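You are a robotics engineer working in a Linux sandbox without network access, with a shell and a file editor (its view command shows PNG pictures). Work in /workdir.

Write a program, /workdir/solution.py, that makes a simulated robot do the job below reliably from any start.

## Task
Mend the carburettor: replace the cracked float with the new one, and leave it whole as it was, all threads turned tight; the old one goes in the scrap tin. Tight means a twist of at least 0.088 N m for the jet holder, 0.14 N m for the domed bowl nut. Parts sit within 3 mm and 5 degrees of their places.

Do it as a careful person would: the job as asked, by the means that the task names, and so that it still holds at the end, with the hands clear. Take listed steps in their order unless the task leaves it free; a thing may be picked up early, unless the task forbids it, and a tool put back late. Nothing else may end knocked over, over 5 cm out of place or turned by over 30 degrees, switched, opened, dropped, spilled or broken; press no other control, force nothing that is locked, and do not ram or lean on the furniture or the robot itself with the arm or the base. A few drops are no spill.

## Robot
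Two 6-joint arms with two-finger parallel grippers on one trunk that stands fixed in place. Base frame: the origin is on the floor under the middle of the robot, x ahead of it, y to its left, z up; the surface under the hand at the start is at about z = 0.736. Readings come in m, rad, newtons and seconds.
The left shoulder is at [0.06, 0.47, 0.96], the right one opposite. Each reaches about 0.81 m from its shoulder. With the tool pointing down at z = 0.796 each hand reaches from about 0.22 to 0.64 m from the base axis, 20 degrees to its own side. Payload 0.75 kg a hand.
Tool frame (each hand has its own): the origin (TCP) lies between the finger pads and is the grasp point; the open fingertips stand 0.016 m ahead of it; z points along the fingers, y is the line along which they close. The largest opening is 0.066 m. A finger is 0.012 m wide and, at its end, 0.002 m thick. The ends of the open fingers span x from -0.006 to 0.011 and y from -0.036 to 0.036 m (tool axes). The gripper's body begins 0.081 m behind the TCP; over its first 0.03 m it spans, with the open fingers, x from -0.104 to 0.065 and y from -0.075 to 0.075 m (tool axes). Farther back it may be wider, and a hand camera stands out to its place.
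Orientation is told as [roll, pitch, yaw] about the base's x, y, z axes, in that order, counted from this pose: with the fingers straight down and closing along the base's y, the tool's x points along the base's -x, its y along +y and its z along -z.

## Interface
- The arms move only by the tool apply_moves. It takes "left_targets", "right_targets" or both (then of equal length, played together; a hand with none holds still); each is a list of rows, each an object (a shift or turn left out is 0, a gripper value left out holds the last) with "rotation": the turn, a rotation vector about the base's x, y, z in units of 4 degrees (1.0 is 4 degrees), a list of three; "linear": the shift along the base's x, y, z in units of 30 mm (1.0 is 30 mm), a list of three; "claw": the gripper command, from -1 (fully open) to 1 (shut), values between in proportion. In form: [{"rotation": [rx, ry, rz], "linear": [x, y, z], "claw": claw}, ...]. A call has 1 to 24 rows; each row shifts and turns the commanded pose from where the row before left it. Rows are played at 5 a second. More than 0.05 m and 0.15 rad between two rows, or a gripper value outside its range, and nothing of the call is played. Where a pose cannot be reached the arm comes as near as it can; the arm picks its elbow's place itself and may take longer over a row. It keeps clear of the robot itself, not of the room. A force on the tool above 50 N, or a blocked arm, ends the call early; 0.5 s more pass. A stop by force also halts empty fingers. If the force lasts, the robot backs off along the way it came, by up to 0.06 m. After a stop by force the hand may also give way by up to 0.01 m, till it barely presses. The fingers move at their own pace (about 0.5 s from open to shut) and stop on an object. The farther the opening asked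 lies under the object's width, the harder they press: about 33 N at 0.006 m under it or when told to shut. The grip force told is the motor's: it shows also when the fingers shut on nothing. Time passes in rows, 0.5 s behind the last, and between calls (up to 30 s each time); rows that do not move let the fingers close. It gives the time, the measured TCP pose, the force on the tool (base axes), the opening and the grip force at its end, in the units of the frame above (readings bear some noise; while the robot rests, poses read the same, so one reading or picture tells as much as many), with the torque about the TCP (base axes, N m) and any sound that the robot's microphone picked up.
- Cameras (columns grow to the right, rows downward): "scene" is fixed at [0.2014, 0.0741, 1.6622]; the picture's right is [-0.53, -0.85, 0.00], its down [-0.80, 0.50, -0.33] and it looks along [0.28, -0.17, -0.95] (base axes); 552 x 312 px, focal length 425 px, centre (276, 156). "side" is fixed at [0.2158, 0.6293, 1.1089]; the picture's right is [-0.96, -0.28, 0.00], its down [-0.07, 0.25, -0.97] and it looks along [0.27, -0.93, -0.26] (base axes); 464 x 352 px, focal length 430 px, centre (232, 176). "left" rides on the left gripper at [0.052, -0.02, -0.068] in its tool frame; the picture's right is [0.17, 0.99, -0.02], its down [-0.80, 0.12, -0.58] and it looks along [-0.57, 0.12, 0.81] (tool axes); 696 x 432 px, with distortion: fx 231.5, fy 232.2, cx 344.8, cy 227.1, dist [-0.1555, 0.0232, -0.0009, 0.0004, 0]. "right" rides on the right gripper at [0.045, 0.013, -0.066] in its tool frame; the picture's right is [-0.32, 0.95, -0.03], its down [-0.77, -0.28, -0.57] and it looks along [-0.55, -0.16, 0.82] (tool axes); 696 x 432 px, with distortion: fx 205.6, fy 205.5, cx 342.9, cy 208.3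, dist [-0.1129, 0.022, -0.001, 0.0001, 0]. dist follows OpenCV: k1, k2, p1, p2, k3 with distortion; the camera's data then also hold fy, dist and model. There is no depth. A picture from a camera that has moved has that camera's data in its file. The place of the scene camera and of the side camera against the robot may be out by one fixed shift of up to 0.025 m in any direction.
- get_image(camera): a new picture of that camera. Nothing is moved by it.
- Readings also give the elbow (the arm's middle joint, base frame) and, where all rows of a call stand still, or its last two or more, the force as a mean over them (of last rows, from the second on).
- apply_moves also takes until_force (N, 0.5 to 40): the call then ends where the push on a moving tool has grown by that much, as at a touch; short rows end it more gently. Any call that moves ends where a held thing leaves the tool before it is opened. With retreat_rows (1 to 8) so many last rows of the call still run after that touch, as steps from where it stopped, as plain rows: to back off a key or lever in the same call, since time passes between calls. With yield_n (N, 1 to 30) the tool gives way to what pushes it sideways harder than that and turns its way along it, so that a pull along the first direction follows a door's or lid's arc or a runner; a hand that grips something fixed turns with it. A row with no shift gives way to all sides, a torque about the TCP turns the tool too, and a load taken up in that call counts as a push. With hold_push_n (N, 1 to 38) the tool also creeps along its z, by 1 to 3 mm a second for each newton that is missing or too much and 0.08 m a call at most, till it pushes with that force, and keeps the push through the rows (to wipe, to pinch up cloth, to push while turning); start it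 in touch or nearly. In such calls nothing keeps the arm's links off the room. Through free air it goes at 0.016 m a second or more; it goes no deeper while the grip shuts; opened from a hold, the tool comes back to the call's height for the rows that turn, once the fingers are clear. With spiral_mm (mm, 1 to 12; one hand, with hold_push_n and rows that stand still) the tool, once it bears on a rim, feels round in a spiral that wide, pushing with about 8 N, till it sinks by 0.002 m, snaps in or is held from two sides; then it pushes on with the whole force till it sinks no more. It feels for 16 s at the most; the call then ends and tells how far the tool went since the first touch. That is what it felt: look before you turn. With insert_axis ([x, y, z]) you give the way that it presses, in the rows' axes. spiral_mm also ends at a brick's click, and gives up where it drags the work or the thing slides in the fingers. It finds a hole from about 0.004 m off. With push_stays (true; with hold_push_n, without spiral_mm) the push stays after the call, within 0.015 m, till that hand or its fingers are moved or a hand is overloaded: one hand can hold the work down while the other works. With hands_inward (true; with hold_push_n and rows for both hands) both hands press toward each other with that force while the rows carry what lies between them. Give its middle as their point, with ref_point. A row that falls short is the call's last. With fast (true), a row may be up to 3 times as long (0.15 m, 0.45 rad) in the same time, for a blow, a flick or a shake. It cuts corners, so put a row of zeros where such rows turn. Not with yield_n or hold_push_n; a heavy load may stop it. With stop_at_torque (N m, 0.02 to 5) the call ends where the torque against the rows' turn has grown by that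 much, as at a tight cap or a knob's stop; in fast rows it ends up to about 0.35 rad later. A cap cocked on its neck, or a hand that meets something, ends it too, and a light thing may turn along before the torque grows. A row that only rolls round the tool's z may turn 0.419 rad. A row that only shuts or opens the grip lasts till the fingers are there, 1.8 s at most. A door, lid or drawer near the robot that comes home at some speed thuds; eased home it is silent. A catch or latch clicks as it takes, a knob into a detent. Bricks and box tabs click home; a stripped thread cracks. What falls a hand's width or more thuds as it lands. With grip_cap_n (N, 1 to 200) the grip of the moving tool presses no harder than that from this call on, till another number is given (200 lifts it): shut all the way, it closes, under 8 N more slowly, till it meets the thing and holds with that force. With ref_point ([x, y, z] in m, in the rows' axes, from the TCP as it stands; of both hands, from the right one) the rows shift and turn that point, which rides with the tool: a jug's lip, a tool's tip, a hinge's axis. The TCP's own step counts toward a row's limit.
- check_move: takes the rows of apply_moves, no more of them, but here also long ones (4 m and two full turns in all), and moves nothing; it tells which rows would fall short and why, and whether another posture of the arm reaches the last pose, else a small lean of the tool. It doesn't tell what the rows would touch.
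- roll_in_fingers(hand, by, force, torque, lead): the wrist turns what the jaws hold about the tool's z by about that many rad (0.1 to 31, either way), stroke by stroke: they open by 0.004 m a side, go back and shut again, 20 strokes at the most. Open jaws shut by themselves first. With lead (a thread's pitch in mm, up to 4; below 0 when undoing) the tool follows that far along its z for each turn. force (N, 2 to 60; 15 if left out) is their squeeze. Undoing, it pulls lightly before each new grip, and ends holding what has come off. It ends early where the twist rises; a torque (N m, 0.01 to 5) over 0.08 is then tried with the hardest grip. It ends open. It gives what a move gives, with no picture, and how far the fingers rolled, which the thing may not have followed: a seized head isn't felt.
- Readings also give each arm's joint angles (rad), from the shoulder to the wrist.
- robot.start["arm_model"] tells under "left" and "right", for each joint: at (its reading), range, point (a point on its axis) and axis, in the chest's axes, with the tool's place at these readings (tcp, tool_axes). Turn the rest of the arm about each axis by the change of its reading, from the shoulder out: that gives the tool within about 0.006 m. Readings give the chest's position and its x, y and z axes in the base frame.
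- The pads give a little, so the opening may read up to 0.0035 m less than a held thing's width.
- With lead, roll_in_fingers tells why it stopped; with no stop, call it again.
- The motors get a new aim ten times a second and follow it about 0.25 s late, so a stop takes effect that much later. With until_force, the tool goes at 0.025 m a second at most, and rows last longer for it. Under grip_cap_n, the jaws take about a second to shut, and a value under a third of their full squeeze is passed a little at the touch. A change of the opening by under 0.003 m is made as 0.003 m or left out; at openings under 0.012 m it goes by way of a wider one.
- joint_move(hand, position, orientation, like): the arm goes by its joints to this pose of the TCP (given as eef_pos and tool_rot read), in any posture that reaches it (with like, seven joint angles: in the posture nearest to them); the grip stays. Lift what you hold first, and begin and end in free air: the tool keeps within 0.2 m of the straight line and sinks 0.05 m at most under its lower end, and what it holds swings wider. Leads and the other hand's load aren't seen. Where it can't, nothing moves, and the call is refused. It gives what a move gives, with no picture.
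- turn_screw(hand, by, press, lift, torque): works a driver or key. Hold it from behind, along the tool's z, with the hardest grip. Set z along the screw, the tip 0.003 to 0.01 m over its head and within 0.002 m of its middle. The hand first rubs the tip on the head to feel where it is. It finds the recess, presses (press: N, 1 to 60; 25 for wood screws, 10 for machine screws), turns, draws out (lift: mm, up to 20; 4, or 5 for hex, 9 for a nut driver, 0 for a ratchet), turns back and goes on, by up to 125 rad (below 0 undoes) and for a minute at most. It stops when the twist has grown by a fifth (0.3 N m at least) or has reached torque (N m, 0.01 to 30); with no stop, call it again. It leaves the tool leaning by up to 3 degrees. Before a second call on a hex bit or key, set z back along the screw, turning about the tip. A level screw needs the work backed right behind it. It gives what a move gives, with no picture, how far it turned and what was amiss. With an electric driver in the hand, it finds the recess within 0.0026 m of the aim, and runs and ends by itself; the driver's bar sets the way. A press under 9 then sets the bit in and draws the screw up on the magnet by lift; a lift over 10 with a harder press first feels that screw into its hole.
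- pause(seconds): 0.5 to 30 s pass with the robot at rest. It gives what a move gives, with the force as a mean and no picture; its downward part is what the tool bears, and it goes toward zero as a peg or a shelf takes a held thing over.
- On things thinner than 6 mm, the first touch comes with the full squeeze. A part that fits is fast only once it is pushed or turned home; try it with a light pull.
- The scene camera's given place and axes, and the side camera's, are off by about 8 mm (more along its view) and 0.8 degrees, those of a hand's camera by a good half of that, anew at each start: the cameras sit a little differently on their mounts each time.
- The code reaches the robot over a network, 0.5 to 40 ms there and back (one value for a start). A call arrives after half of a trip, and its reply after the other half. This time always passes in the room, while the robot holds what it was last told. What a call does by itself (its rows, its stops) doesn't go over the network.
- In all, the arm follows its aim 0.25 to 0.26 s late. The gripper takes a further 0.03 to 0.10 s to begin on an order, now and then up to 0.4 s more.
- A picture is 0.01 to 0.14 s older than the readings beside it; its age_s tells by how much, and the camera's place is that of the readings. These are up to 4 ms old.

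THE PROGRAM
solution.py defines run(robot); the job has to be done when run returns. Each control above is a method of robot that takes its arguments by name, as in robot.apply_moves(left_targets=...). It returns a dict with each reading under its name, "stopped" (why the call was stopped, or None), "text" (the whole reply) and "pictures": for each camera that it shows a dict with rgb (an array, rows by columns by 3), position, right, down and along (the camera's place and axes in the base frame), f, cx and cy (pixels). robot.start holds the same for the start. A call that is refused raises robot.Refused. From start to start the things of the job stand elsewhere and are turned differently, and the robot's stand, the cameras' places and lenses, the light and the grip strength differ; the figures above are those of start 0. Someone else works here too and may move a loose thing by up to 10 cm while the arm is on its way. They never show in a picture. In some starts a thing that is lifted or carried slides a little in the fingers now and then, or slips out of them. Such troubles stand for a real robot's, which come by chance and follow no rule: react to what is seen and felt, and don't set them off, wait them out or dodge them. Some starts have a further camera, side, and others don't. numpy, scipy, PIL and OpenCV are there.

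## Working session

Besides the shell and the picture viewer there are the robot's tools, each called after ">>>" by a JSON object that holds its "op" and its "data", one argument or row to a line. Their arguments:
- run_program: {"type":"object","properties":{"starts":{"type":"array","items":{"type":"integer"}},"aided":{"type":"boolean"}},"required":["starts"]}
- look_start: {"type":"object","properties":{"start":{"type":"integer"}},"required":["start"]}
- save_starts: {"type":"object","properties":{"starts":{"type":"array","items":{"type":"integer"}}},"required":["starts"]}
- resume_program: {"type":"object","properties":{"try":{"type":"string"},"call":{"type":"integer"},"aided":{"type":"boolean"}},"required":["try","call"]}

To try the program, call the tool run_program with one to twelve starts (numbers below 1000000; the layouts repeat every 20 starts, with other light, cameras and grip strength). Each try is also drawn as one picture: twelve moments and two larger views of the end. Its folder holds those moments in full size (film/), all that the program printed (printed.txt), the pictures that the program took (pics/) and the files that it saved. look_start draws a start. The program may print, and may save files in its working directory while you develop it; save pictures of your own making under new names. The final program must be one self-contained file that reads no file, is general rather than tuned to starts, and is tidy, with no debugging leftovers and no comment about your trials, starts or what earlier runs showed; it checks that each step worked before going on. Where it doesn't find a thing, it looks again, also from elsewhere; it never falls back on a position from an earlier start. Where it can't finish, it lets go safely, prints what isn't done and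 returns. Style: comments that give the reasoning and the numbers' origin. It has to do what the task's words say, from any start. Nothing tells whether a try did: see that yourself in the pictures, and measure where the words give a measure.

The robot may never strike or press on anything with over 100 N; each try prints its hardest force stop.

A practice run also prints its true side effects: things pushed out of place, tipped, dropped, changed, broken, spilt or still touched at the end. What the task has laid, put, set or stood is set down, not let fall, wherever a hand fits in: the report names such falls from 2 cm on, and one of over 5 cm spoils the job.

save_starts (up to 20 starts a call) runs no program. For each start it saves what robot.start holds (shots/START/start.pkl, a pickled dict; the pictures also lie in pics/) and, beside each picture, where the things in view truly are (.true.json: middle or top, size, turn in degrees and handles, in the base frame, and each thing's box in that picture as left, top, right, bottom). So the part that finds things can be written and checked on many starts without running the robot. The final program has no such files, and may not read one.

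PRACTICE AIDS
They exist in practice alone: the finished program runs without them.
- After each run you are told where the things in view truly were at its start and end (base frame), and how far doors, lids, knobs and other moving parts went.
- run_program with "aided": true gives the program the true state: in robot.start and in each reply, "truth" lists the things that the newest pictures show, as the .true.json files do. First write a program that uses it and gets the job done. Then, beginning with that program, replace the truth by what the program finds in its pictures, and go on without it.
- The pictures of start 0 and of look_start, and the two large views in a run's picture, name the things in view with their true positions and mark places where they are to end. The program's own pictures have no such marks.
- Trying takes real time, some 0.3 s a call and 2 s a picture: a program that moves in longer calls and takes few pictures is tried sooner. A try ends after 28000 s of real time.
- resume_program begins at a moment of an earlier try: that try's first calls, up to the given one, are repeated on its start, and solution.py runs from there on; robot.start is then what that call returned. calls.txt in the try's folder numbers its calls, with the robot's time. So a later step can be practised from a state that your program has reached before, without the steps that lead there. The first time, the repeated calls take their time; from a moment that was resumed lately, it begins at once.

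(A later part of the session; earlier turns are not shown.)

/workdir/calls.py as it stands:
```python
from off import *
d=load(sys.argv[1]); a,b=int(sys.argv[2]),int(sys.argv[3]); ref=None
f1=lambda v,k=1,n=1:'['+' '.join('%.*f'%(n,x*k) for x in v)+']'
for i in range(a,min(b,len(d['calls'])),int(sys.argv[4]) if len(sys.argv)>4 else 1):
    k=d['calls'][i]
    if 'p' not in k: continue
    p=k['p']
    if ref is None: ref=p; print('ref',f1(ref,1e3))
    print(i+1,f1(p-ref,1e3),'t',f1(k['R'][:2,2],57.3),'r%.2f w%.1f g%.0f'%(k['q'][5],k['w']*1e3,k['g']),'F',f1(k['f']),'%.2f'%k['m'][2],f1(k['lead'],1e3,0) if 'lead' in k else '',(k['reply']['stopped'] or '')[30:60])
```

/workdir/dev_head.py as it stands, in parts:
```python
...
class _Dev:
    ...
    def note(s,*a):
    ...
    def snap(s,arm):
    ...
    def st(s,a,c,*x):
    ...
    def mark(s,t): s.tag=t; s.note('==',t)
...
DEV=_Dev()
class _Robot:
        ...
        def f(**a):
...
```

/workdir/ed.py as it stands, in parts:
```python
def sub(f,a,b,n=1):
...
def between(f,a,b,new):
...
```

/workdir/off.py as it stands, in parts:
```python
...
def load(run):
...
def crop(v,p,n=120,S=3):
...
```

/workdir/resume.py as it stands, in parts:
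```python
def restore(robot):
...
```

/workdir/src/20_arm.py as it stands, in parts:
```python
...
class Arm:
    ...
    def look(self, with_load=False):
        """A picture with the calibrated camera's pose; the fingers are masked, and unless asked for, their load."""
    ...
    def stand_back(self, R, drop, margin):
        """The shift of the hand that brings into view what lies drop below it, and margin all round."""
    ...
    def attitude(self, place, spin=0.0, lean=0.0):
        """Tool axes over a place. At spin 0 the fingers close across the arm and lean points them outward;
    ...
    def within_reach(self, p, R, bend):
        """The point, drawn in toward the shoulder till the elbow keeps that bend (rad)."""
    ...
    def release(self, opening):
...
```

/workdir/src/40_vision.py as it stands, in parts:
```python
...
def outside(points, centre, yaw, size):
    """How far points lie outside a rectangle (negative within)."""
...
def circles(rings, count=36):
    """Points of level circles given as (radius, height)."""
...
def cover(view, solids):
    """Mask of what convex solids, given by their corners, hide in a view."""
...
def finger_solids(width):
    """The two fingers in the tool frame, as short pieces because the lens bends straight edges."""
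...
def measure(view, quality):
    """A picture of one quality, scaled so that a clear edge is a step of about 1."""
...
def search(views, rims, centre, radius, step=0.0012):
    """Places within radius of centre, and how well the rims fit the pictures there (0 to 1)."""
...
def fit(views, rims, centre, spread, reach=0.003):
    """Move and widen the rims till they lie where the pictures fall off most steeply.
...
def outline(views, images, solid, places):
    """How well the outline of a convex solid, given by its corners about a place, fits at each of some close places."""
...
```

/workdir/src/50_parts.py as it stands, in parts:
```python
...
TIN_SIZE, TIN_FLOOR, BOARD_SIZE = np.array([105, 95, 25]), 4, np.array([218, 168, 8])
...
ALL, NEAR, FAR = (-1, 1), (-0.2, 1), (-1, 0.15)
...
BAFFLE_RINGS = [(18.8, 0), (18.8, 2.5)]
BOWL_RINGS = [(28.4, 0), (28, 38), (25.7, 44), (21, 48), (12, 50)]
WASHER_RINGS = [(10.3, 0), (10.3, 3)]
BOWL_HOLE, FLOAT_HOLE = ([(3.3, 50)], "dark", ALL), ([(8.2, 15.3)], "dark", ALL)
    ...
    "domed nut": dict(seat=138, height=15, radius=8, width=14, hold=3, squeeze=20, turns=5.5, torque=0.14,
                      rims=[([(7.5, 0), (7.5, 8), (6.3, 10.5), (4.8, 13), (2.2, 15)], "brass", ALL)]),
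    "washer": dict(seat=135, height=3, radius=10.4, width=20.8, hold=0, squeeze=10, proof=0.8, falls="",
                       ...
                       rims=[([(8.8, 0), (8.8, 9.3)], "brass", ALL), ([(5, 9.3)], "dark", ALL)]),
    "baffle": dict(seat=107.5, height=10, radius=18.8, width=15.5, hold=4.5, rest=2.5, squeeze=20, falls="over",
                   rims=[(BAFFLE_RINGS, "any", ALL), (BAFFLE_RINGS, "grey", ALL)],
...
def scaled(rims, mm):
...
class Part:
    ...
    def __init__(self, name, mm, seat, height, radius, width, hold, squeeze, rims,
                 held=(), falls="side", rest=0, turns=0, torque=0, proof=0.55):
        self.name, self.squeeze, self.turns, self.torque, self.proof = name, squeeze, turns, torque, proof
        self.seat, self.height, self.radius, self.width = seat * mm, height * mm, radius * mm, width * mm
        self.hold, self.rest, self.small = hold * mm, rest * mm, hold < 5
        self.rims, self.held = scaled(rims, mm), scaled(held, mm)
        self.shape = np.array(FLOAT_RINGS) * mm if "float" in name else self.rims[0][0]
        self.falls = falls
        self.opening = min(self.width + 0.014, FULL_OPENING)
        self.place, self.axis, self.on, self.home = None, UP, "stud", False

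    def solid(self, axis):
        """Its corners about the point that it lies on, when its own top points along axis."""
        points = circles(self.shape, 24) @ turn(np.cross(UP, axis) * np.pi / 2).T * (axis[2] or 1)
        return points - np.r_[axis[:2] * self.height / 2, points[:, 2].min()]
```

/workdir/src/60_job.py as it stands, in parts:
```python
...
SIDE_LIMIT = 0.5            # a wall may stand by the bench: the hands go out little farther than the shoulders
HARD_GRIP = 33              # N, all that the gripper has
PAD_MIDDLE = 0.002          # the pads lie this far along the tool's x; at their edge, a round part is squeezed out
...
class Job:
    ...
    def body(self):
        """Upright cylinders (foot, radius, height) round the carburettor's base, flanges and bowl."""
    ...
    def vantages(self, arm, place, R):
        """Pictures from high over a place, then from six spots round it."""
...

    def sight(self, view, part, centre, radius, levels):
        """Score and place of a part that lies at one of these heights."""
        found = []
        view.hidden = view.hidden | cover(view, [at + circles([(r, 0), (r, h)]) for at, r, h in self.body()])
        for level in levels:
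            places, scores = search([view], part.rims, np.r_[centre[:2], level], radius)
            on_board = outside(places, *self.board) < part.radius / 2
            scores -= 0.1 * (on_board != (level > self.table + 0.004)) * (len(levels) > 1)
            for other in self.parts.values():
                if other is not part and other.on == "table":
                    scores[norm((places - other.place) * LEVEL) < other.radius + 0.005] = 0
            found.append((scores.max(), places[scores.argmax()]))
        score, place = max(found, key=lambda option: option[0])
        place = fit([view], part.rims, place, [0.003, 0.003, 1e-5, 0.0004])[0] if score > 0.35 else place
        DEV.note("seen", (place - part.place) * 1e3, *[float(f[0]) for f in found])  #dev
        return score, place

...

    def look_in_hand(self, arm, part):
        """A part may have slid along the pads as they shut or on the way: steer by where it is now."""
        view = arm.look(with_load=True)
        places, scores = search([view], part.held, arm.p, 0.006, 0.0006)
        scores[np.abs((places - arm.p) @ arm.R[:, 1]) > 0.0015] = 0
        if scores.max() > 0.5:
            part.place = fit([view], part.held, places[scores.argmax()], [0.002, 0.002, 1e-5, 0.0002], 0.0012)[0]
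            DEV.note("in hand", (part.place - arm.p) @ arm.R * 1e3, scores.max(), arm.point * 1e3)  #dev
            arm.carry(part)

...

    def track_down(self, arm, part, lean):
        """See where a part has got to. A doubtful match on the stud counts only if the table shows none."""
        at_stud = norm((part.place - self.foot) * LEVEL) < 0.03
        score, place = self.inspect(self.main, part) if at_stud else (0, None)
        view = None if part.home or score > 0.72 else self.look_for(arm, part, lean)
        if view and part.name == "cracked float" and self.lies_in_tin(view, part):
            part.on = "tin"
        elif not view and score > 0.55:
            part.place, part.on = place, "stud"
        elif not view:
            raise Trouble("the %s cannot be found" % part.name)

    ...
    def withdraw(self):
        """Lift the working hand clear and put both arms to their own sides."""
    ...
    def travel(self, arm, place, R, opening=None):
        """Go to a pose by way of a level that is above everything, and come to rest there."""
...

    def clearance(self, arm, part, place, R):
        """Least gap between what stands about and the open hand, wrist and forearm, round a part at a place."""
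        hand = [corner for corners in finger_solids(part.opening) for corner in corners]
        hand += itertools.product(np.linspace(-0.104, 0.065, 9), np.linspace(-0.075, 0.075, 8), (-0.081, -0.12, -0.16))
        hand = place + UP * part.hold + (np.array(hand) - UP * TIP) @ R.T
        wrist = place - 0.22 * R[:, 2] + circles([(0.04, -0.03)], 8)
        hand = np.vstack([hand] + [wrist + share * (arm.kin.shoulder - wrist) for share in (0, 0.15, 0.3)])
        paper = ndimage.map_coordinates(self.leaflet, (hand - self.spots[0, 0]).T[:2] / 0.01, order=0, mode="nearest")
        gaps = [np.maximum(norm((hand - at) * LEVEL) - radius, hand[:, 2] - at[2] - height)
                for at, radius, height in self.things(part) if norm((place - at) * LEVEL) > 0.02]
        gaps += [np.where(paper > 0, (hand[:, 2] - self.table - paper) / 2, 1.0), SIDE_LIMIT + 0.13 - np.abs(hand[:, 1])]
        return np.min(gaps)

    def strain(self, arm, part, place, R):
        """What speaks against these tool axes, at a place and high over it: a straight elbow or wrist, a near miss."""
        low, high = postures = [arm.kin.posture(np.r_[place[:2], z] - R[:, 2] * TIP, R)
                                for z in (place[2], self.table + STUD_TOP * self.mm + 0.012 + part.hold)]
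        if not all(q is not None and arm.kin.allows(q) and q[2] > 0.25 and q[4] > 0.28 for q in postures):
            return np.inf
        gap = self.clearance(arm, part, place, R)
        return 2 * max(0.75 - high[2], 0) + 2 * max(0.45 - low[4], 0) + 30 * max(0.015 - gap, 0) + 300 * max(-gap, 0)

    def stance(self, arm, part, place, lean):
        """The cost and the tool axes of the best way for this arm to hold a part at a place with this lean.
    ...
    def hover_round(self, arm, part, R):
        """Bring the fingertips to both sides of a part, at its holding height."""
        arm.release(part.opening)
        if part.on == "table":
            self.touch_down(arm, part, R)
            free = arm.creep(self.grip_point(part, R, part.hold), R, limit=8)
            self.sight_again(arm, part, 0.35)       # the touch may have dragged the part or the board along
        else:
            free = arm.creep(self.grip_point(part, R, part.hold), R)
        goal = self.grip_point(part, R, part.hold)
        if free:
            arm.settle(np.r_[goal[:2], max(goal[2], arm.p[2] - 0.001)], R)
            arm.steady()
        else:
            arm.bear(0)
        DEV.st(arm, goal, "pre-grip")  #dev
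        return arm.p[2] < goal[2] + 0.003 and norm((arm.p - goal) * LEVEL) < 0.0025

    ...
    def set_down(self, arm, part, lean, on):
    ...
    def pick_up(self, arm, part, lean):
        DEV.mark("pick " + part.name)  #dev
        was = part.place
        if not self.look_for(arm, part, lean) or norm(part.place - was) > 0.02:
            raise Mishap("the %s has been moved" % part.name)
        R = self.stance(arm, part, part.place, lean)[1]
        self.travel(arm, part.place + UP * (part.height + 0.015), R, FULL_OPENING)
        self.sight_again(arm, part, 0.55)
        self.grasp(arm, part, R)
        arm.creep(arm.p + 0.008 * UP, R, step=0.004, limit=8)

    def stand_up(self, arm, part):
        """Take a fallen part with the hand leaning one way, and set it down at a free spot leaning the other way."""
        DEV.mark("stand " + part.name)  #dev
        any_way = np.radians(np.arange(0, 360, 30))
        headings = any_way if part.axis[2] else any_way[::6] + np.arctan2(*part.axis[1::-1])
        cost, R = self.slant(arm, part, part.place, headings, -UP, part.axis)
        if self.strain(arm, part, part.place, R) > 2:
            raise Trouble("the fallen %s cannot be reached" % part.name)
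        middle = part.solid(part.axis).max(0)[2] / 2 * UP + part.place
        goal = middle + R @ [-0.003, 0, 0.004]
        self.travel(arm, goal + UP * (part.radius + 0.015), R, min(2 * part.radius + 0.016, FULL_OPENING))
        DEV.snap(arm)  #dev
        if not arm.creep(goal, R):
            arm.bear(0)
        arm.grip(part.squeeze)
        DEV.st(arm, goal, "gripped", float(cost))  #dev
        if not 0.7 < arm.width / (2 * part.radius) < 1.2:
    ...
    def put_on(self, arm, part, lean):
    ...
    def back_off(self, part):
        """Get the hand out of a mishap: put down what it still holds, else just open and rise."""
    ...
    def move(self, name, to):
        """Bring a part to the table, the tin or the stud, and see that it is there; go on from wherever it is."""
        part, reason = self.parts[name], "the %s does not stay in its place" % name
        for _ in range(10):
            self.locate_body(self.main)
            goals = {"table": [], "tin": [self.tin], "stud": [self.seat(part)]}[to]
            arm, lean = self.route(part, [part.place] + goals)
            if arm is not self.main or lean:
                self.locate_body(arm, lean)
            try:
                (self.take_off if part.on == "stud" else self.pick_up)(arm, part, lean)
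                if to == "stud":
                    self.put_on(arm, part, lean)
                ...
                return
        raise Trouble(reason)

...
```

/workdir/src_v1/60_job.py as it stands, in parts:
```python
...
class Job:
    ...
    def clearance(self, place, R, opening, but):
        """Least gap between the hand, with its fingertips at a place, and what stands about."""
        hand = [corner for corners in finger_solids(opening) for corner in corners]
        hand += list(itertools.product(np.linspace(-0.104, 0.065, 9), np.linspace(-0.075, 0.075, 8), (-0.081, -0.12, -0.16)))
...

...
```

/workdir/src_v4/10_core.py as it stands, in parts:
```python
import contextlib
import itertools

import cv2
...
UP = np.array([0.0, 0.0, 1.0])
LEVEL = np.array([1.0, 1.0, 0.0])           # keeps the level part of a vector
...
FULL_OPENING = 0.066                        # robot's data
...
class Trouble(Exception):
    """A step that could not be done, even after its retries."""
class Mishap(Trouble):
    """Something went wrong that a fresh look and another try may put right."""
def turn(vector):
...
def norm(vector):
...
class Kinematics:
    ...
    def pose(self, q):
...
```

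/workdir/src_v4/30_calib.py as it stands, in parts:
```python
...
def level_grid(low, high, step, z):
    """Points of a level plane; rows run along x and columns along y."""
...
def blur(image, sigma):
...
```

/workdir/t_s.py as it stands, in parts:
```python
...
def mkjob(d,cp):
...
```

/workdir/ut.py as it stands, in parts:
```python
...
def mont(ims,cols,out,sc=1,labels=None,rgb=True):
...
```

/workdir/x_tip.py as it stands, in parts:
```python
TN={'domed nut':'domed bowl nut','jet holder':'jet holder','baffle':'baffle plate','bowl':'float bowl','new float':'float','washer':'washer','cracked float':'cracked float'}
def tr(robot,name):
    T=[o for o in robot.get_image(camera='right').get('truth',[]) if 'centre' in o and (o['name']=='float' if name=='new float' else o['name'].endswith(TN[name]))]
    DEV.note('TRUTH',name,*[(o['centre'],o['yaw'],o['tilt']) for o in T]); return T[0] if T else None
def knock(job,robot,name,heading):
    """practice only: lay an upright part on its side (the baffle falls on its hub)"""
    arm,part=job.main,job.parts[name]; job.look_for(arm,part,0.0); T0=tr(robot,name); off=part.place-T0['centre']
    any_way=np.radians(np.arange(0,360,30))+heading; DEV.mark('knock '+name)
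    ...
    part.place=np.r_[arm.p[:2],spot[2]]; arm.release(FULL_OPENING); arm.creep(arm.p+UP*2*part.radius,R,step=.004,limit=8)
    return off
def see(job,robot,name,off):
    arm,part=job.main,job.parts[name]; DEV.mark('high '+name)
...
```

View /workdir/pics/a.png

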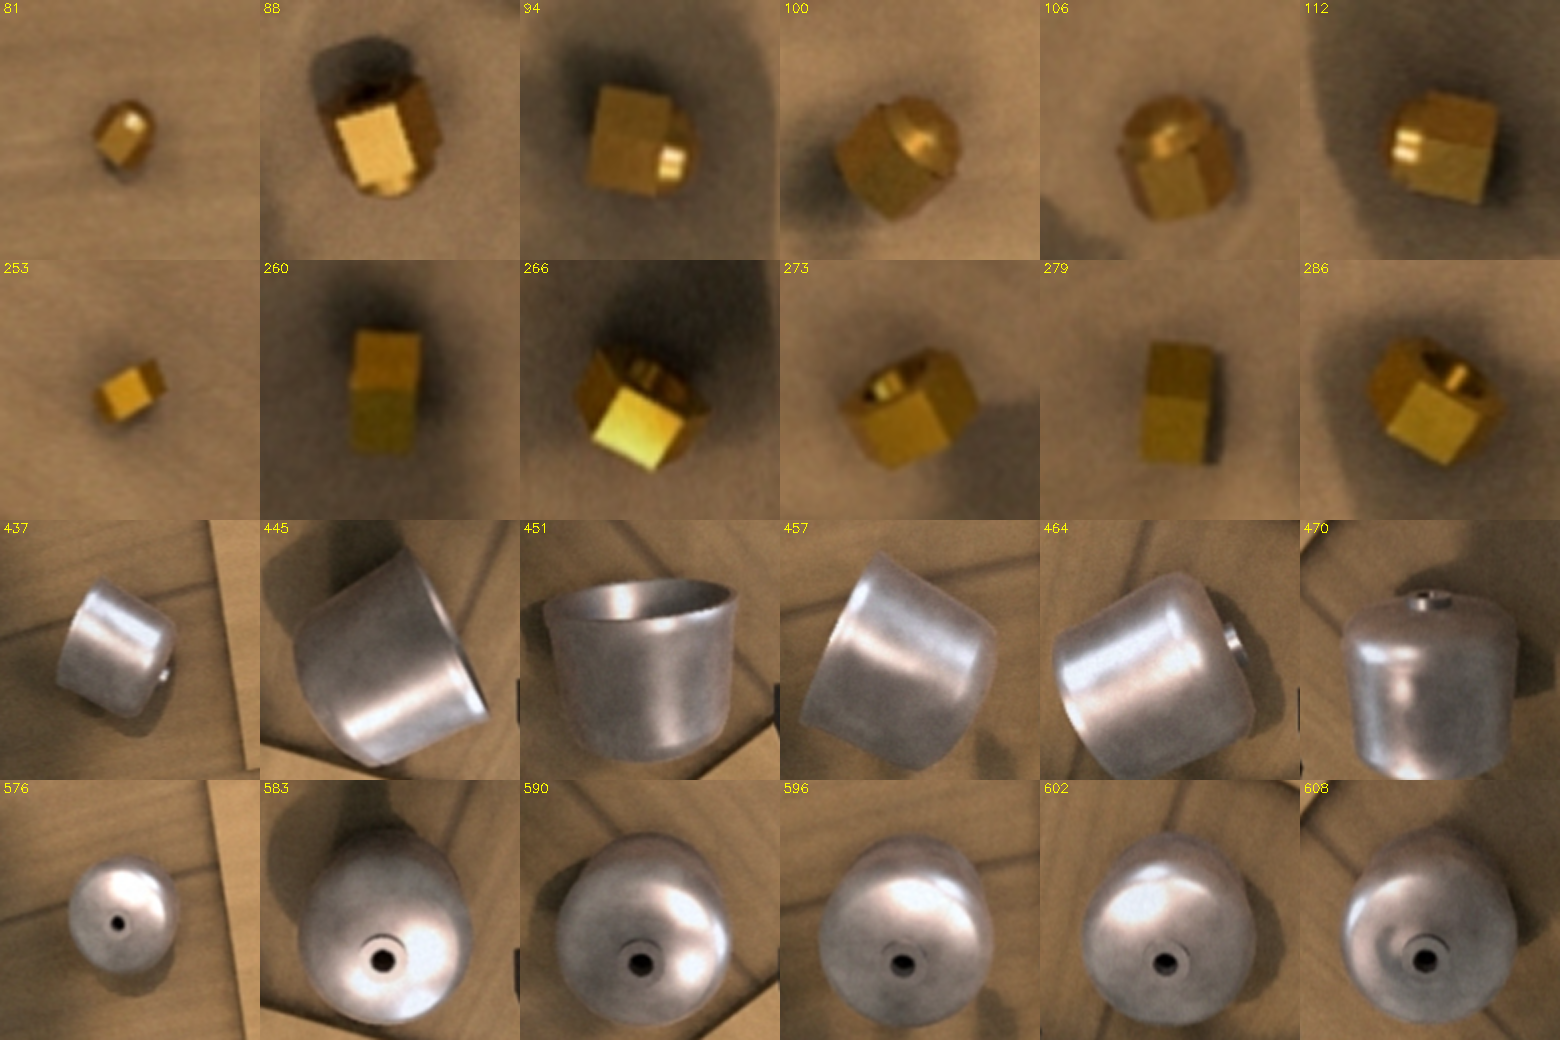

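```bash
cd /workdir && cat > t_sh.py <<'E'
from t_s import *
from scipy.optimize import minimize
d=load('026_start102'); job=mkjob(load('025_start102'),'cp5')
print(d['calls'][148]['reply']['text'][:420])
for i in (148,164,320,232):
    k=d['calls'][i]; R=k['R']; tcp=job.main.kin.pose(k['q'])[0]
    H=np.array(list(itertools.product((-0.104, 0.065), (-0.075, 0.075), (-0.081, -0.16))))@R.T+tcp
    print(H[H[:,0].argmin()]*1e3,(tcp-0.2*R[:,2])*1e3)
for (n,name,tp,T),rings,q in zip([d['data']['cases'][i] for i in (0,2)],([(7.5,0),(7.5,9.5),(5,12.5),(2.2,14.5)],[(28.7,0),(28.7,2),(26.5,40),(24,45),(20,47),(6,50)]),('brass','any')):
    V=[v for v in d['views'] if v.call<=n][-5:]; part=job.parts[name]; rings=np.array(rings,float)
    I=[measure(v,q) for v in V]; p0=np.r_[tp[:2],job.table]
    def sc(x,I):
        part.shape=(rings+x[4:].reshape(-1,2)*(np.arange(rings.size).reshape(-1,2)!=1))*job.mm; a=np.radians(x[3]*3+(135 if q=='brass' else 45))
        return -outline(V,I,part.solid(np.array([np.cos(a),np.sin(a),0])),(p0+x[:3]*1e-3)[None])[0]+.002*(x[4:]**2).sum()
    x=np.zeros(4+rings.size)
    for s in (2,1): 
        B=[blur(np.nan_to_num(i),s) for i in I]; x=minimize(sc,x,args=(B,),method='Powell').x
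    print(name,sc(x,I),x[:4],(part.shape/job.mm).round(1).tolist())
E
python3 t_sh.py
```

```text
clock: 1499.6
left_eef_pos: [0.3004, 0.4698, 0.9982]
left_tool_rot: [0.0, 0.025, 0.004]
left_contact_force: [2.1, 0.8, -0.3]
left_moment: [0.05, -0.08, 0.01]
left_gripper_width: 0.066
left_grip_force: 0.1
left_joint angles: [0.0, -0.353, 0.0, 2.14, 0.0, 1.379, 0.003]
left_elbow: [0.013, 0.47, 1.262]
right_eef_pos: [0.2902, -0.1873, 0.8337]
right_tool_rot: [0.014, 0.723, 2.63]
right_contact_force: [0.1, 0.4, 2.6]
righ
[  96.86 -159.79  889.32] [ 177.53 -119.24  988.76]
[ 115.98 -264.58  888.28] [ 178.32 -330.79  987.14]
[ 105.68 -159.6   889.14] [ 186.45 -121.38  989.43]
[ 150.01 -343.16  825.45] [ 241.34 -334.9   923.59]
domed nut -0.8751353584688666 [ 0.37  0.09 -1.37 -0.26] [[7.2, 0.0], [7.0, 9.0], [5.0, 12.8], [1.8, 14.5]]
bowl -0.7632598771693666 [ 1.17 -0.31  1.03  2.44] [[27.8, 0.0], [28.3, 1.4], [27.3, 40.0], [22.9, 44.2], [19.5, 45.9], [5.8, 49.3]]
```

```bash
cd /workdir && cat > t_sh2.py <<'E'
from t_s import *
N=[(7.4,0),(7.4,9.3),(5,12.8),(1.8,14.8)]; B=[(28.5,0),(27.2,40),(23.5,44.5),(19.5,46.3),(5.8,50)]
for run in ['025_start102','025_start112','025_start113','024_start104','024_start119','024_start117']:
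    d=load(run); job=mkjob(d,'cp5'); L=open('runs/%s/notes.txt'%run).read().splitlines(); seen={int(l.split()[0]) for l in L if ' seen ' in l}; o=''
    for name,new in (('domed nut',[(N,'brass',ALL)]),('bowl',[(B,'any',ALL),BOWL_HOLE])):
        part=job.parts[name]
        for v in [v for v in d['views'] if v.call in seen and name in v.tag][:3]:
            (p0,s0),(p1,s1)=[search([v],r,part.place,.015) for r in (part.rims,scaled(new,job.mm))]
            o+=' %.2f/%.2f'%(s0.max(),s1.max())
        o+=' |'
    print(run,o)
E
python3 t_sh2.py
```

```text
025_start102  0.86/0.87 0.84/0.86 0.98/0.99 | 0.90/0.90 0.92/0.92 0.97/0.98 |
025_start112  0.99/0.99 1.00/1.00 1.00/1.00 | 0.73/0.72 0.72/0.72 0.79/0.75 |
025_start113  0.89/0.89 0.91/0.91 0.03/0.03 | 0.95/0.96 0.96/0.95 0.99/0.99 |
024_start104  0.91/0.89 0.93/0.93 1.00/1.00 | 0.91/0.89 0.92/0.91 0.98/0.96 |
024_start119  0.98/0.98 0.97/0.97 1.00/1.00 | 0.72/0.73 0.73/0.74 0.79/0.80 |
024_start117  1.00/0.99 | 0.85/0.86 |
```

```bash
cd /workdir && cat > e1.py <<'E'
from ed import *
J='60_job.py'; P='50_parts.py'
sub(P,'[(28.4, 0), (28, 38), (25.7, 44), (21, 48), (12, 50)]','[(28.5, 0), (27.2, 40), (23.5, 44.5), (19.5, 46.3), (5.8, 50)]')
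sub(P,'[(7.5, 0), (7.5, 8), (6.3, 10.5), (4.8, 13), (2.2, 15)]','[(7.4, 0), (7.4, 9.3), (5, 12.8), (1.8, 14.8)]')
sub(J,'''        gaps += [np.where(paper > 0, (hand[:, 2] - self.table - paper) / 2, 1.0), SIDE_LIMIT + 0.13 - np.abs(hand[:, 1])]
''','''        gaps += [np.where(paper > 0, (hand[:, 2] - self.table - paper) / 2, 1.0),
                 SIDE_LIMIT + 0.13 - np.abs(hand[:, 1]), hand[:, 0] - TRUNK_FRONT]
''')
sub(J,'HARD_GRIP = 33','TRUNK_FRONT = 0.135         # nearer than this x, the robot holds its hands off its own frame\nHARD_GRIP = 33')
E
python3 e1.py; cat > t_bf.py <<'E'
from t_s import *
for run in ['025_start101','025_start102','025_start112','025_start113','024_start100','024_start104','024_start106','024_start107','024_start109','024_start110','024_start119','024_start117']:
    d=load(run); job=mkjob(d,'cp5'); L=open('runs/%s/notes.txt'%run).read().splitlines(); seen={int(l.split()[0]) for l in L if ' seen ' in l}; o=''
    part=job.parts['baffle']
    for v in [v for v in d['views'] if v.call in seen and v.tag=='pick baffle' and v.pt[2]<job.table+.06][:5]:
        I=[measure(v,'any')]; o+=' |%d'%v.call
        for axis in (UP,-UP):
            best=[]
            for level in (job.table,job.table+.008):
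                pl=level_grid(v.pt[:2]-.015,v.pt[:2]+.015,.0008,level).reshape(-1,3)
                a=outline([v],I,part.solid(axis),pl); b=outline([v],I,circles([((7.7 if axis[2]>0 else 5)*job.mm,10*job.mm)]),pl); c=outline([v],I,circles([(5.2*job.mm,10*job.mm)]),pl); k=(a+c).argmax()
                best.append((a[k]+c[k],a[k],b[k],c[k]))
            o+=' %.2f,%.2f,%.2f'%max(best)[1:]
    print(run[-3:],o)
E
python3 t_bf.py
```

```text
101  |1428 0.04,0.03,0.18 0.04,0.20,0.18 |1473 0.73,0.39,1.00 0.73,1.00,1.00 |1557 0.26,-0.03,1.00 0.26,1.00,1.00 |1678 0.31,-0.01,0.96 0.31,0.91,0.96 |1825 0.31,-0.03,1.00 0.31,1.00,1.00
102  |1453 0.77,0.29,0.97 0.77,0.98,0.97
112  |1522 0.66,0.46,0.97 0.66,0.95,0.97
113  |1499 0.92,0.34,1.00 0.92,1.00,1.00
100  |1367 1.00,0.31,0.97 1.00,0.95,0.97 |1441 0.86,0.32,0.97 0.86,0.95,0.97 |1518 0.99,0.25,0.92 0.99,0.89,0.92 |1726 0.99,0.34,0.97 0.99,0.96,0.97
104  |1372 0.93,0.61,0.97 0.93,0.93,0.97
106  |1262 0.95,0.29,0.99 0.95,0.97,0.99 |1431 1.00,0.30,0.99 1.00,0.99,0.99 |1637 0.99,0.28,1.00 0.99,1.00,1.00 |1839 0.99,0.30,0.97 0.99,0.99,0.97 |1907 1.00,0.26,0.95 1.00,0.99,0.95
107  |1346 0.71,0.45,0.99 0.71,0.97,0.99
109  |1255 0.01,0.00,0.07 0.01,0.07,0.07 |1295 0.59,0.37,1.00 0.59,0.99,1.00 |1491 0.78,0.34,0.95 0.78,0.93,0.95
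110  |1312 0.75,0.15,0.95 0.75,0.92,0.95
119  |1265 0.58,0.24,0.86 0.58,0.87,0.86 |1338 0.63,0.27,0.88 0.63,0.86,0.88
117  |1302 0.53,0.19,0.97 0.53,0.96,0.97
```

```bash
cd /workdir && cat > e1.py <<'E'
from ed import *
J='60_job.py'; P='50_parts.py'
between(P,'    def solid(',None,'''    def middle(self, axis):
        """Its middle over the point that it lies on, when its own top points along axis (up, down or level)."""
        return UP * (self.height if axis[2] else self.width) / 2

    def solid(self, axis):
        corners = circles(self.shape, 24) - UP * self.height / 2
        return self.middle(axis) + corners @ turn(np.cross(UP, axis) * np.pi / 2).T * (axis[2] or 1)
''')
sub(J,'middle = part.solid(part.axis).max(0)[2] / 2 * UP + part.place','middle = part.place + part.middle(part.axis)')
E
python3 e1.py; python3 t_bf.py | cut -c1-150
```

```text
101  |1428 0.04,0.03,0.18 0.04,0.20,0.18 |1473 0.73,0.39,1.00 0.38,0.91,0.94 |1557 0.26,-0.03,1.00 0.93,1.00,1.00 |1678 0.31,-0.01,0.96 0.92,0.91,0.96
102  |1453 0.77,0.29,0.97 0.46,0.98,0.97
112  |1522 0.66,0.46,0.97 0.53,0.67,0.71
113  |1499 0.92,0.34,1.00 0.34,1.00,1.00
100  |1367 1.00,0.31,0.97 0.35,0.88,0.93 |1441 0.86,0.32,0.97 0.24,0.95,0.97 |1518 0.99,0.25,0.92 0.32,0.93,0.95 |1726 0.99,0.34,0.97 0.34,0.98,0.99
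104  |1372 0.93,0.61,0.97 0.98,0.67,0.63
106  |1262 0.95,0.29,0.99 0.99,0.65,0.61 |1431 1.00,0.30,0.99 1.00,0.62,0.60 |1637 0.99,0.28,1.00 1.00,0.61,0.57 |1839 0.99,0.30,0.97 1.00,0.60,0.58 |
107  |1346 0.71,0.45,0.99 0.39,0.88,0.85
109  |1255 0.01,0.00,0.07 0.00,0.05,0.06 |1295 0.59,0.37,1.00 0.21,0.99,1.00 |1491 0.78,0.34,0.95 0.84,0.51,0.49
110  |1312 0.75,0.15,0.95 0.33,0.87,0.93
119  |1265 0.58,0.24,0.86 0.24,0.87,0.86 |1338 0.63,0.27,0.88 0.28,0.88,0.85
117  |1302 0.53,0.19,0.97 0.04,0.96,0.97
```

```bash
cd /workdir && cat > e1.py <<'E'
from ed import *
J='60_job.py'; P='50_parts.py'
between(J,'    def sight(self','    def look_in_hand(','''    def levels(self):
        return self.table, self.table + BOARD_SIZE[2] * self.mm

    def hide_body(self, view, share):
        """A copy of a view with that share of the carburettor's width masked: it has brass and steel of its own."""
        view = copy.copy(view)
        view.hidden = view.hidden | cover(view, [at + circles([(share * r, 0), (share * r, h)]) for at, r, h in self.body()])
        return view

    def doubts(self, part, places):
        """What to take off the scores of places at the wrong height for the board, or where another part lies."""
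        wrong = (outside(places, *self.board) < part.radius / 2) != (places[:, 2] > self.table + 0.004)
        return 0.1 * wrong + sum(norm((places - other.place) * LEVEL) < other.radius + 0.005
                                 for other in self.parts.values() if other is not part and other.on != "stud")

    def sight(self, view, part, centre, radius, levels):
        """Score and place of a part that stands upright at one of these heights."""
        found, views = [], [self.hide_body(view, 1.0)]
        for level in levels:
            places, scores = search(views, part.rims, np.r_[centre[:2], level], radius)
            scores -= self.doubts(part, places)
            found.append((scores.max(), places[scores.argmax()]))
        score, place = max(found, key=lambda option: option[0])
        place = fit(views, part.rims, place, [0.003, 0.003, 1e-5, 0.0004])[0] if score > 0.3 else place
        DEV.note("seen", (place - part.place) * 1e3, *[float(f[0]) for f in found])  #dev
        return score, place

    def sight_again(self, arm, part, least):
        score, place = self.sight(arm.look(), part, part.place, 0.015, [part.place[2]])
        if score < least:
            raise Mishap("the %s has been moved" % part.name)
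        part.place = place

    def sight_fallen(self, views, part, centre, radius, ways):
        """Score, place and axis of a part that may lie on any face; ways is the number of level axes tried."""
        views, found = [self.hide_body(view, 0.7) for view in views], []
        images = [measure(view, part.rims[0][1]) for view in views]
        tiles = level_grid(centre[:2] - radius, centre[:2] + radius + 0.001, 0.03, 0).reshape(-1, 3)
        for axis, level, tile in itertools.product(part.ways_to_lie(ways), self.levels(), tiles):
            places = level_grid(tile[:2] - 0.015, tile[:2] + 0.015, 0.0012, level).reshape(-1, 3)
            scores = np.mean([outline(views, images, solid, places) for solid in part.solids(axis)], axis=0)
            scores -= self.doubts(part, places)
            found.append((scores.max(), places[scores.argmax()], axis))
        DEV.note("fallen", *max(found, key=lambda f: f[0]), "upright", max(f[0] for f in found if f[2][2] > 0))  #dev
        return max(found, key=lambda option: option[0])

    def examine(self, arm, part, near):
        """Look at a place from three sides, as closely as there is room for, and note how the part lies there."""
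        views = []
        for spin in (2.0, -2.0, 0.0):
            R = arm.attitude(near, spin)
            for height in np.linspace(2 * part.radius + 0.015, 0.18, 7):
                place = arm.within_reach(near + UP * height + arm.stand_back(R, height, 0.02), R, 0.45)
                if self.clearance(arm, part, place - UP * part.hold, R, FULL_OPENING) > 0.012:
                    self.travel(arm, place, R, FULL_OPENING)
                    views.append(arm.look())
                    break
        score, place, axis = self.sight_fallen(views, part, near, 0, 24) if views else (0, None, None)
        if score > 0.45:
            part.place, part.axis, part.on = place, axis, "table"
        return score > 0.45

    def look_for(self, arm, part, lean, upset=False):
        """Find a loose part 10 cm round its last place (farther from the later vantages); gives the view or None."""
        for view, offset in self.vantages(arm, part.place, arm.attitude(part.place, 0.0, lean)):
            for radius in (0.015, 0.13):
                score, place = self.sight(view, part, part.place + offset * (radius > 0.1), radius, self.levels())
                if score > (0.7 if radius > 0.1 else 0.62):
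                    part.place, part.axis, part.on = place, UP, "table"
                    if upset and part.falls:        # from afar, a fallen part can pass for an upright one
                        self.examine(arm, part, place)
                    return view
            score, place, _ = self.sight_fallen([view], part, part.place + offset, 0.12, 12)
            if score > 0.55 and self.examine(arm, part, place):
                return view
        return None

''')
sub(J,'def track_down(self, arm, part, lean):','def track_down(self, arm, part, lean, upset):')
sub(J,'else self.look_for(arm, part, lean)\n        if view and','else self.look_for(arm, part, lean, upset)\n        if view and')
sub(J,'''or norm(part.place - was) > 0.02:''','''or norm(part.place - was) > 0.02 or part.axis[2] < 1:''')
sub(J,'def clearance(self, arm, part, place, R):','def clearance(self, arm, part, place, R, opening):')
sub(J,'finger_solids(part.opening) for corner','finger_solids(opening) for corner')
sub(J,'gap = self.clearance(arm, part, place, R)','gap = self.clearance(arm, part, place, R, part.opening)')
sub(J,'''        arm.release(part.opening)
        DEV.st(arm, line, "released")''','''        arm.release(max(part.opening, arm.width + 0.008))
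        DEV.st(arm, line, "released")''')
between(J,'''            try:
                (self.take_off if''','        raise Trouble(reason)','''            cramped = self.stance(arm, part, part.place, lean)[0] > lean + 1.5
            upset = part.on == "table" and (part.axis[2] < 1 or cramped)
            try:
                if upset:
                    self.stand_up(arm, part)
                else:
                    (self.take_off if part.on == "stud" else self.pick_up)(arm, part, lean)
                    if to == "stud":
                        self.put_on(arm, part, lean)
                    else:
                        self.set_down(arm, part, lean, to)
            except Mishap as mishap:
                reason, upset = str(mishap), True
                DEV.note("MISHAP", reason, arm.p * 1e3)  #dev
                DEV.snap(arm)  #dev
                self.back_off(part)
            self.track_down(arm, part, lean, upset)
            if part.on == to and {"table": part.axis[2] == 1, "tin": True, "stud": part.home}[to]:
                return
''')
between(P,'    def middle(',None,'''    def ways_to_lie(self, count):
        """Where its own top may point after a fall: up, down, or count level directions."""
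        return [UP] + [-UP] * ("over" in self.falls) + list(circles([(1, 0)], count)) * ("side" in self.falls)

    def middle(self, axis):
        return UP * (self.height if axis[2] else self.width) / 2

    def solids(self, axis):
        """Corners of its outline and of its bore's upper edge, about the point that it lies on."""
        corners = circles(self.shape, 24) - UP * self.height / 2
        corners = self.middle(axis) + corners @ turn(np.cross(UP, axis) * np.pi / 2).T * (axis[2] or 1)
        return [corners] + [circles([(self.bore, self.height)])] * bool(self.bore)
''')
sub(P,'falls="side", rest=0,','falls="side", bore=0, rest=0,')
sub(P,'self.falls = falls','self.falls, self.bore = falls, bore * mm')
sub(P,'falls="over",','falls="over", bore=5.2,')
sub('10_core.py','import contextlib\n','import contextlib\nimport copy\n')
E
python3 e1.py; python3 - <<'E'
s=open('/workdir/x_tip.py').read()
s=s[:s.index('def see(')]
s=s.replace("T0=tr(robot,name); off=part.place-T0['centre']","tr(robot,name)").replace("    return off\n","")
s=s.replace("(o['name']=='float' if name=='new float' else o['name'].endswith(TN[name]))","o['name'].endswith(TN[name])")
s+='''
def right(job,robot,name):
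    arm,part=job.main,job.parts[name]
    for _ in range(4):
        DEV.mark('find '+name); job.track_down(arm,part,0.0,True); tr(robot,name); c=job.stance(arm,part,part.place,0.0)[0]; DEV.note('stance',float(c))
        if part.axis[2]==1 and c<1.5: break
        try: job.stand_up(arm,part)
        except Mishap as e: DEV.note('MISHAP',e); job.back_off(part)
def run(robot):
    job,n0=restore(robot); arm=job.main
    for k,name in enumerate(NAMES):
        try: knock(job,robot,name,0.9*k+.3); right(job,robot,name)
        except Trouble as e:
            DEV.note('TROUBLE',e); arm.release(FULL_OPENING); job.withdraw()
    job.withdraw(); DEV.note('DONE')
NAMES=['baffle','domed nut','jet holder','baffle','new float']
'''
open('/workdir/x_tip.py','w').write(s)
E
python3 build.py dev resume.py 025_start102:cp5 x_tip.py
```

```text
1826 lines
```

>>> {"op": "resume_program", "data": {
  "try": "025_start102",
  "call": 1026,
  "aided": true
}}

```text
start 102: the program ran to its end; ended at 3497 s after 1651 calls; force stops 0; side effects: none; picture: runs/027_start102/film.png
truly, at the start (base frame, m): carburettor body middle [0.345, -0.001, 0.817], turned -79.0 degrees; float middle [0.404, -0.256, 0.762], turned -23.0 degrees; float bowl middle [0.345, -0.001, 0.854], turned -79.0 degrees; red fibre washer middle [0.345, -0.001, 0.879], turned -79.0 degrees; domed bowl nut middle [0.345, -0.001, 0.888], turned -79.0 degrees; scrap tin top [0.479, 0.072, 0.75], turned -102.0 degrees; scrap tin middle [0.479, 0.072, 0.758], turned -102.0 degrees; carburettor parts board middle [0.451, -0.285, 0.754], turned -85.0 degrees
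truly, at the end (base frame, m): carburettor body middle [0.345, -0.001, 0.817], turned -79.0 degrees; float middle [0.455, -0.244, 0.762], turned 75.0 degrees; baffle plate middle [0.323, -0.235, 0.751], turned 129.0 degrees; float bowl middle [0.451, -0.447, 0.77], turned -134.0 degrees; red fibre washer middle [0.449, -0.317, 0.755], turned -115.0 degrees; jet holder middle [0.307, -0.189, 0.75], turned -89.0 degrees; domed bowl nut middle [0.484, -0.14, 0.753], turned 19.0 degrees; cracked float middle [0.345, -0.001, 0.841], turned -79.0 degrees; scrap tin top [0.479, 0.072, 0.75], turned -102.0 degrees; carburettor parts board middle [0.45, -0.285, 0.754], turned -85.0 degrees
```

```bash
cd /workdir; cut -c1-170 runs/027_start102/notes.txt | sed 's/T ttor body[^t]*t0/T/' | grep -v " seen "
```

```text
   5 TRUTH baffle ([0.318, -0.308, 0.751], -107.0, 0)
   5 == knock baffle
  40 gripped -0.6691 [1.7 0.3 2.3] w15.5 F0 
  41      T fle plate [316, -306, 751] y-107 t0
  66 down 0.6691 [-0.22 -0.97  0.14] [1.8 -0.3 19.5] w15.2 F8 
  68      T fle plate [319, -366, 764] y25 t80
  89 == find baffle
 114 fallen 0.9688 [ 0.32 -0.36  0.75] [0. 0. 1.] upright 0.9688
 115 TRUTH baffle ([0.322, -0.354, 0.751], 60.0, 0)
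 115 stance 0
 122 TRUTH domed nut ([0.311, -0.185, 0.753], 36.0, 0)
 122 == knock domed nut
 150 gripped -0.6691 [-0.0 0.9 0.4] w13.2 F7 
 151      T  bowl nut [310, -184, 753] y38 t0
 179 down 0.6691 [ 0.62 -0.78  0.11] [0.8 1.3 9.0] w12.9 F6 
 183      T  bowl nut [457, -135, 756] y-152 t84
 199 == find domed nut
 230 fallen 0.8078 [ 0.47 -0.14  0.75] [ 0.5  -0.87  0.  ] upright 0.5632
 231 TRUTH domed nut ([0.463, -0.139, 0.753], -56.0, 90)
 231 stance 0
 231 == stand domed nut
 241      T  bowl nut [463, -139, 753] y-56 t90
 260 gripped 0.8378 [-0.8 -0.6 3.0] w14.9 F1 
 261      T  bowl nut [462, -140, 753] y-150 t90
 294 down 0.1107 [-0.05  0.1   0.99] [0.8 0.1 8.9] w14.9 F8 
 296      T  bowl nut [478, -138, 754] y-59 t7
 311      T  bowl nut [478, -138, 753] y-59 t0
 311 == find domed nut
 344 fallen 0.6458 [ 0.48 -0.14  0.75] [0.71 0.71 0.  ] upright 0.5721
 345 TRUTH domed nut ([0.478, -0.138, 0.753], -59.0, 0)
 345 stance 0
 345 == stand domed nut
 355      T  bowl nut [478, -138, 753] y-59 t0
 370 gripped 1.571 [-1.1 -1.1 -0.4] w14.2 F3 
 371      T  bowl nut [478, -138, 753] y-59 t0
 401 down 0.848 [0.01 0.74 0.67] [1.4 0.9 9.3] w14.2 F7 
 403      T  bowl nut [297, -191, 756] y-10 t42
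 411      T  bowl nut [303, -207, 753] y11 t90
 411 == find domed nut
 438 fallen 0.8358 [ 0.31 -0.21  0.75] [-0. -1.  0.] upright 0.716
 439 TRUTH domed nut ([0.303, -0.207, 0.753], 11.0, 90)
 439 stance 0.06
 439 == stand domed nut
 445      T  bowl nut [303, -207, 753] y11 t90
 465 gripped 0.9161 [2.7 0.7 1.8] w14.9 F0 
 466      T  bowl nut [303, -206, 753] y4 t90
 494 down 0.117 [-0.06  0.1   0.99] [1.2 0.3 12.4] w14.9 F10 
 496      T  bowl nut [478, -136, 755] y-177 t8
 510      T  bowl nut [479, -137, 753] y-177 t0
 510 == find domed nut
 547 fallen 0.617 [ 0.48 -0.14  0.75] [-0.97 -0.26  0.  ] upright 0.5447
 548 TRUTH domed nut ([0.479, -0.137, 0.753], -177.0, 0)
 548 stance 0
 548 == stand domed nut
 556      T  bowl nut [479, -137, 753] y-177 t0
 580 gripped 0.9789 [0.6 1.9 3.6] w14.2 F-0 
 581      T  bowl nut [479, -134, 754] y-179 t0
 609 down 0.1106 [-0.06  0.09  0.99] [-0.3 0.8 13.1] w12.9 F8 
 611      T  bowl nut [478, -138, 756] y39 t84
 624      T  bowl nut [484, -140, 753] y19 t90
 632 TRUTH jet holder ([0.321, -0.249, 0.75], 128.0, 0)
 632 == knock jet holder
 664 gripped -0.6691 [1.0 1.9 2.9] w15.8 F2 
 665      T et holder [321, -250, 750] y119 t0
 691 down 0.6691 [0.99 0.01 0.13] [1.5 0.8 9.1] w15.8 F7 
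 694      T et holder [306, -208, 756] y-102 t83
 708 == find jet holder
 714 fallen 1 [ 0.31 -0.21  0.75] [1. 0. 0.] upright 0.7037
 734 fallen 0.93 [ 0.31 -0.21  0.75] [1. 0. 0.] upright 0.5466
 735 TRUTH jet holder ([0.308, -0.203, 0.754], 91.0, 90)
 735 stance 0
 735 == stand jet holder
 741      T et holder [308, -203, 754] y91 t90
 760 gripped 0.8976 [0.1 0.1 -0.7] w18.2 F2 
 761      T et holder [308, -204, 754] y-151 t90
 805 down 0.1122 [-0.01  0.11  0.99] [1.9 0.9 7.9] w18.2 F9 
 807      T et holder [307, -189, 755] y-89 t7
 820      T et holder [307, -189, 750] y-89 t0
 820 == find jet holder
 848 fallen 0.7796 [ 0.31 -0.19  0.75] [0. 0. 1.] upright 0.7796
 849 TRUTH jet holder ([0.307, -0.189, 0.75], -89.0, 0)
 849 stance 0.03
 856 TRUTH baffle ([0.322, -0.354, 0.751], 60.0, 0)
 856 == knock baffle
 903 gripped -0.6691 [0.9 2.0 1.6] w15.5 F-0 
 904      T fle plate [321, -353, 751] y60 t0
 936 down 0.6691 [0.61 0.78 0.12] [-0.2 1.2 16.9] w15.2 F10 
 939      T fle plate [316, -289, 764] y143 t89
 958 == find baffle
 983 fallen 0.992 [ 0.32 -0.27  0.75] [-0. -0. -1.] upright 0.7152
 984 TRUTH baffle ([0.322, -0.268, 0.751], 125.0, 180)
 984 stance 0
 984 == stand baffle
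 990      T fle plate [322, -268, 751] y125 t180
1014 gripped 2.408 [5.9 1.3 5.3] w33.3 F0 
1015      T fle plate [324, -268, 751] y128 t180
1044 down 1.688 [ 0.49  0.86 -0.12] [1.8 1.4 20.0] w33.3 F9 
1046      T fle plate [316, -249, 762] y-32 t100
1066      T
1066 == find baffle
1093 fallen 0.9605 [ 0.31 -0.29  0.75] [-0. -0. -1.] upright 0.6998
1094 TRUTH baffle
1094 stance 0
1094 == stand baffle
1101      T
1124 gripped 2.408 [-0.3 -0.0 2.9] w35.6 F0 
1125      T fle plate [303, -288, 751] y-37 t180
1157 down 1.69 [ 0.49  0.87 -0.12] [-0.0 1.0 17.7] w35.6 F12 
1159      T fle plate [315, -248, 763] y142 t103
1176      T
1176 == find baffle
1202 fallen 0.9924 [ 0.32 -0.24  0.75] [-0. -0. -1.] upright 0.718
1203 TRUTH baffle
1203 stance 0.05775
1203 == stand baffle
1210      T
1236 gripped 2.408 [6.5 2.4 6.2] w33.3 F0 
1237      T fle plate [320, -237, 751] y128 t180
1269 down 1.679 [ 0.49  0.86 -0.11] [0.8 0.6 19.6] w33.3 F12 
1271      T fle plate [315, -249, 762] y-32 t99
1289      T
1289 == find baffle
1319 fallen 0.9866 [ 0.33 -0.23  0.75] [-0. -0. -1.] upright 0.7352
1320 TRUTH baffle
1320 stance 0.07997
1320 == stand baffle
1329      T
1352 gripped 2.408 [1.1 0.1 3.6] w33.3 F-0 
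1353      T fle plate [324, -233, 751] y-51 t180
1383 down 1.694 [ 0.48  0.87 -0.13] [-0.4 -0.5 19.0] w33.3 F12 
1385      T fle plate [314, -250, 762] y147 t101
1400      T fle plate [323, -235, 751] y129 t180
1410 TRUTH new float ([0.404, -0.256, 0.762], -23.0, 0) ([0.345, -0.001, 0.841], -79.0, 0)
1410 == knock new float
1445 gripped -0.6691 [-0.2 -0.1 -0.4] w43.6 F6 
1446      T float [403, -255, 762] y-24 t0 ked float [345, -1, 841] y-79 t0
1472 down 0.6691 [-0.72 -0.68  0.12] [1.8 0.0 23.1] w43.6 F8 
1475      T float [579, -267, 769] y-43 t80 ked float [345, -1, 841] y-79 t0
1498 == find new float
1505 fallen 0.6896 [ 0.58 -0.28  0.75] [0.5  0.87 0.  ] upright 0.4936
1527 fallen 0.7519 [ 0.59 -0.28  0.75] [0.71 0.71 0.  ] upright 0.1499
1528 TRUTH new float ([0.584, -0.278, 0.767], -45.0, 90) ([0.345, -0.001, 0.841], -79.0, 0)
1528 stance 0.02628
1528 == stand new float
1537      T float [584, -278, 767] y-45 t90 ked float [345, -1, 841] y-79 t0
1562 gripped 1.578 [-1.5 0.1 -2.9] w42.2 F4 
1563      T float [583, -277, 767] y-45 t90 ked float [345, -1, 841] y-79 t0
1593 down 0.8384 [-0.64  0.37  0.67] [0.3 0.7 21.9] w42.2 F11 
1595      T float [438, -236, 776] y70 t133 ked float [345, -1, 841] y-79 t0
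1620      T float [455, -244, 762] y75 t180 ked float [345, -1, 841] y-79 t0
1620 == find new float
1648 fallen 0.8621 [ 0.46 -0.25  0.76] [0. 0. 1.] upright 0.8621
1649 TRUTH new float ([0.455, -0.244, 0.762], 75.0, 180) ([0.345, -0.001, 0.841], -79.0, 0)
1649 stance 0
1651 DONE
```

```bash
cd /workdir && python3 calls.py 027_start102 1042 1052 && python3 calls.py 027_start102 1157 1164 && python3 - <<'E'
from off import *
d=load('027_start102'); ims=[];lab=[]
for n,p in ((344,[.480,-.139,.757]),(547,[.481,-.138,.757])):
    for v in [v for v in d['views'] if v.call<=n][-3:]: ims.append(crop(v,np.array(p),65,4)); lab.append(v.call)
for v in d['views']:
    if v.call in (1015,1046,1125,1159,1271,939): ims.append(crop(v,v.pt,173,1.5)); lab.append(v.call)
mont(ims,6,'pics/a.png',labels=lab)
E
```

```text
ref [321.8 -248.7 772.7]
1043 [0.0 0.0 0.0] t [18.7 33.2] r0.18 w33.3 g19 F [-0.1 -3.1 8.7] -0.03 [-2 0 -1] 
1044 [0.1 0.1 -0.0] t [18.7 33.4] r0.17 w33.3 g18 F [-0.8 -0.9 8.9] 0.02 [-3 -1 -2] 
1045 [0.0 0.1 0.1] t [18.6 33.4] r0.17 w33.3 g19 F [-0.7 0.7 -1.0] -0.05 [6 3 8] 
1047 [-28.1 -56.1 -5.7] t [19.6 33.3] r0.03 w66.0 g0 F [2.4 0.0 -5.3] 0.02 [3 1 7] 
1048 [-28.4 -56.3 -5.6] t [19.6 33.3] r0.03 w66.0 g0 F [2.6 1.4 -5.2] 0.00 [3 1 7] 
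1049 [-27.5 -57.1 -1.9] t [20.0 33.6] r0.04 w66.0 g0 F [3.0 0.5 -5.2] -0.06 [2 2 7] 
1050 [-28.1 -56.5 0.3] t [20.1 33.8] r0.04 w66.0 g0 F [3.0 1.1 -5.9] -0.02 [2 2 7] 
1051 [-27.6 -56.0 4.2] t [20.6 33.9] r0.06 w66.0 g0 F [2.6 0.2 -5.2] 0.02 [2 1 6] 
1052 [-27.9 -55.8 6.5] t [20.7 34.1] r0.06 w66.0 g0 F [2.5 0.6 -4.7] -0.07 [1 1 7] 
ref [319.9 -248.8 770.4]
1158 [0.0 0.0 0.0] t [18.7 33.4] r0.18 w35.6 g18 F [-0.8 -1.2 0.6] 0.01 [6 3 8] 
1160 [-26.3 -53.4 -1.5] t [19.7 33.2] r0.04 w65.7 g0 F [2.7 0.8 -5.5] -0.05 [3 0 6] 
1161 [-26.3 -53.4 -1.5] t [19.7 33.2] r0.04 w65.7 g0 F [2.3 2.1 -4.6] -0.08 [3 0 6] 
1162 [-27.0 -54.1 1.2] t [20.1 33.5] r0.03 w65.7 g0 F [2.6 0.7 -4.9] 0.03 [3 1 7] 
1163 [-25.4 -53.3 5.3] t [20.5 33.8] r0.05 w65.7 g0 F [2.2 1.1 -5.9] -0.04 [2 0 6] 
1164 [-26.1 -54.1 7.0] t [20.4 34.0] r0.05 w65.7 g0 F [2.7 1.1 -5.0] -0.06 [2 1 7] 
```

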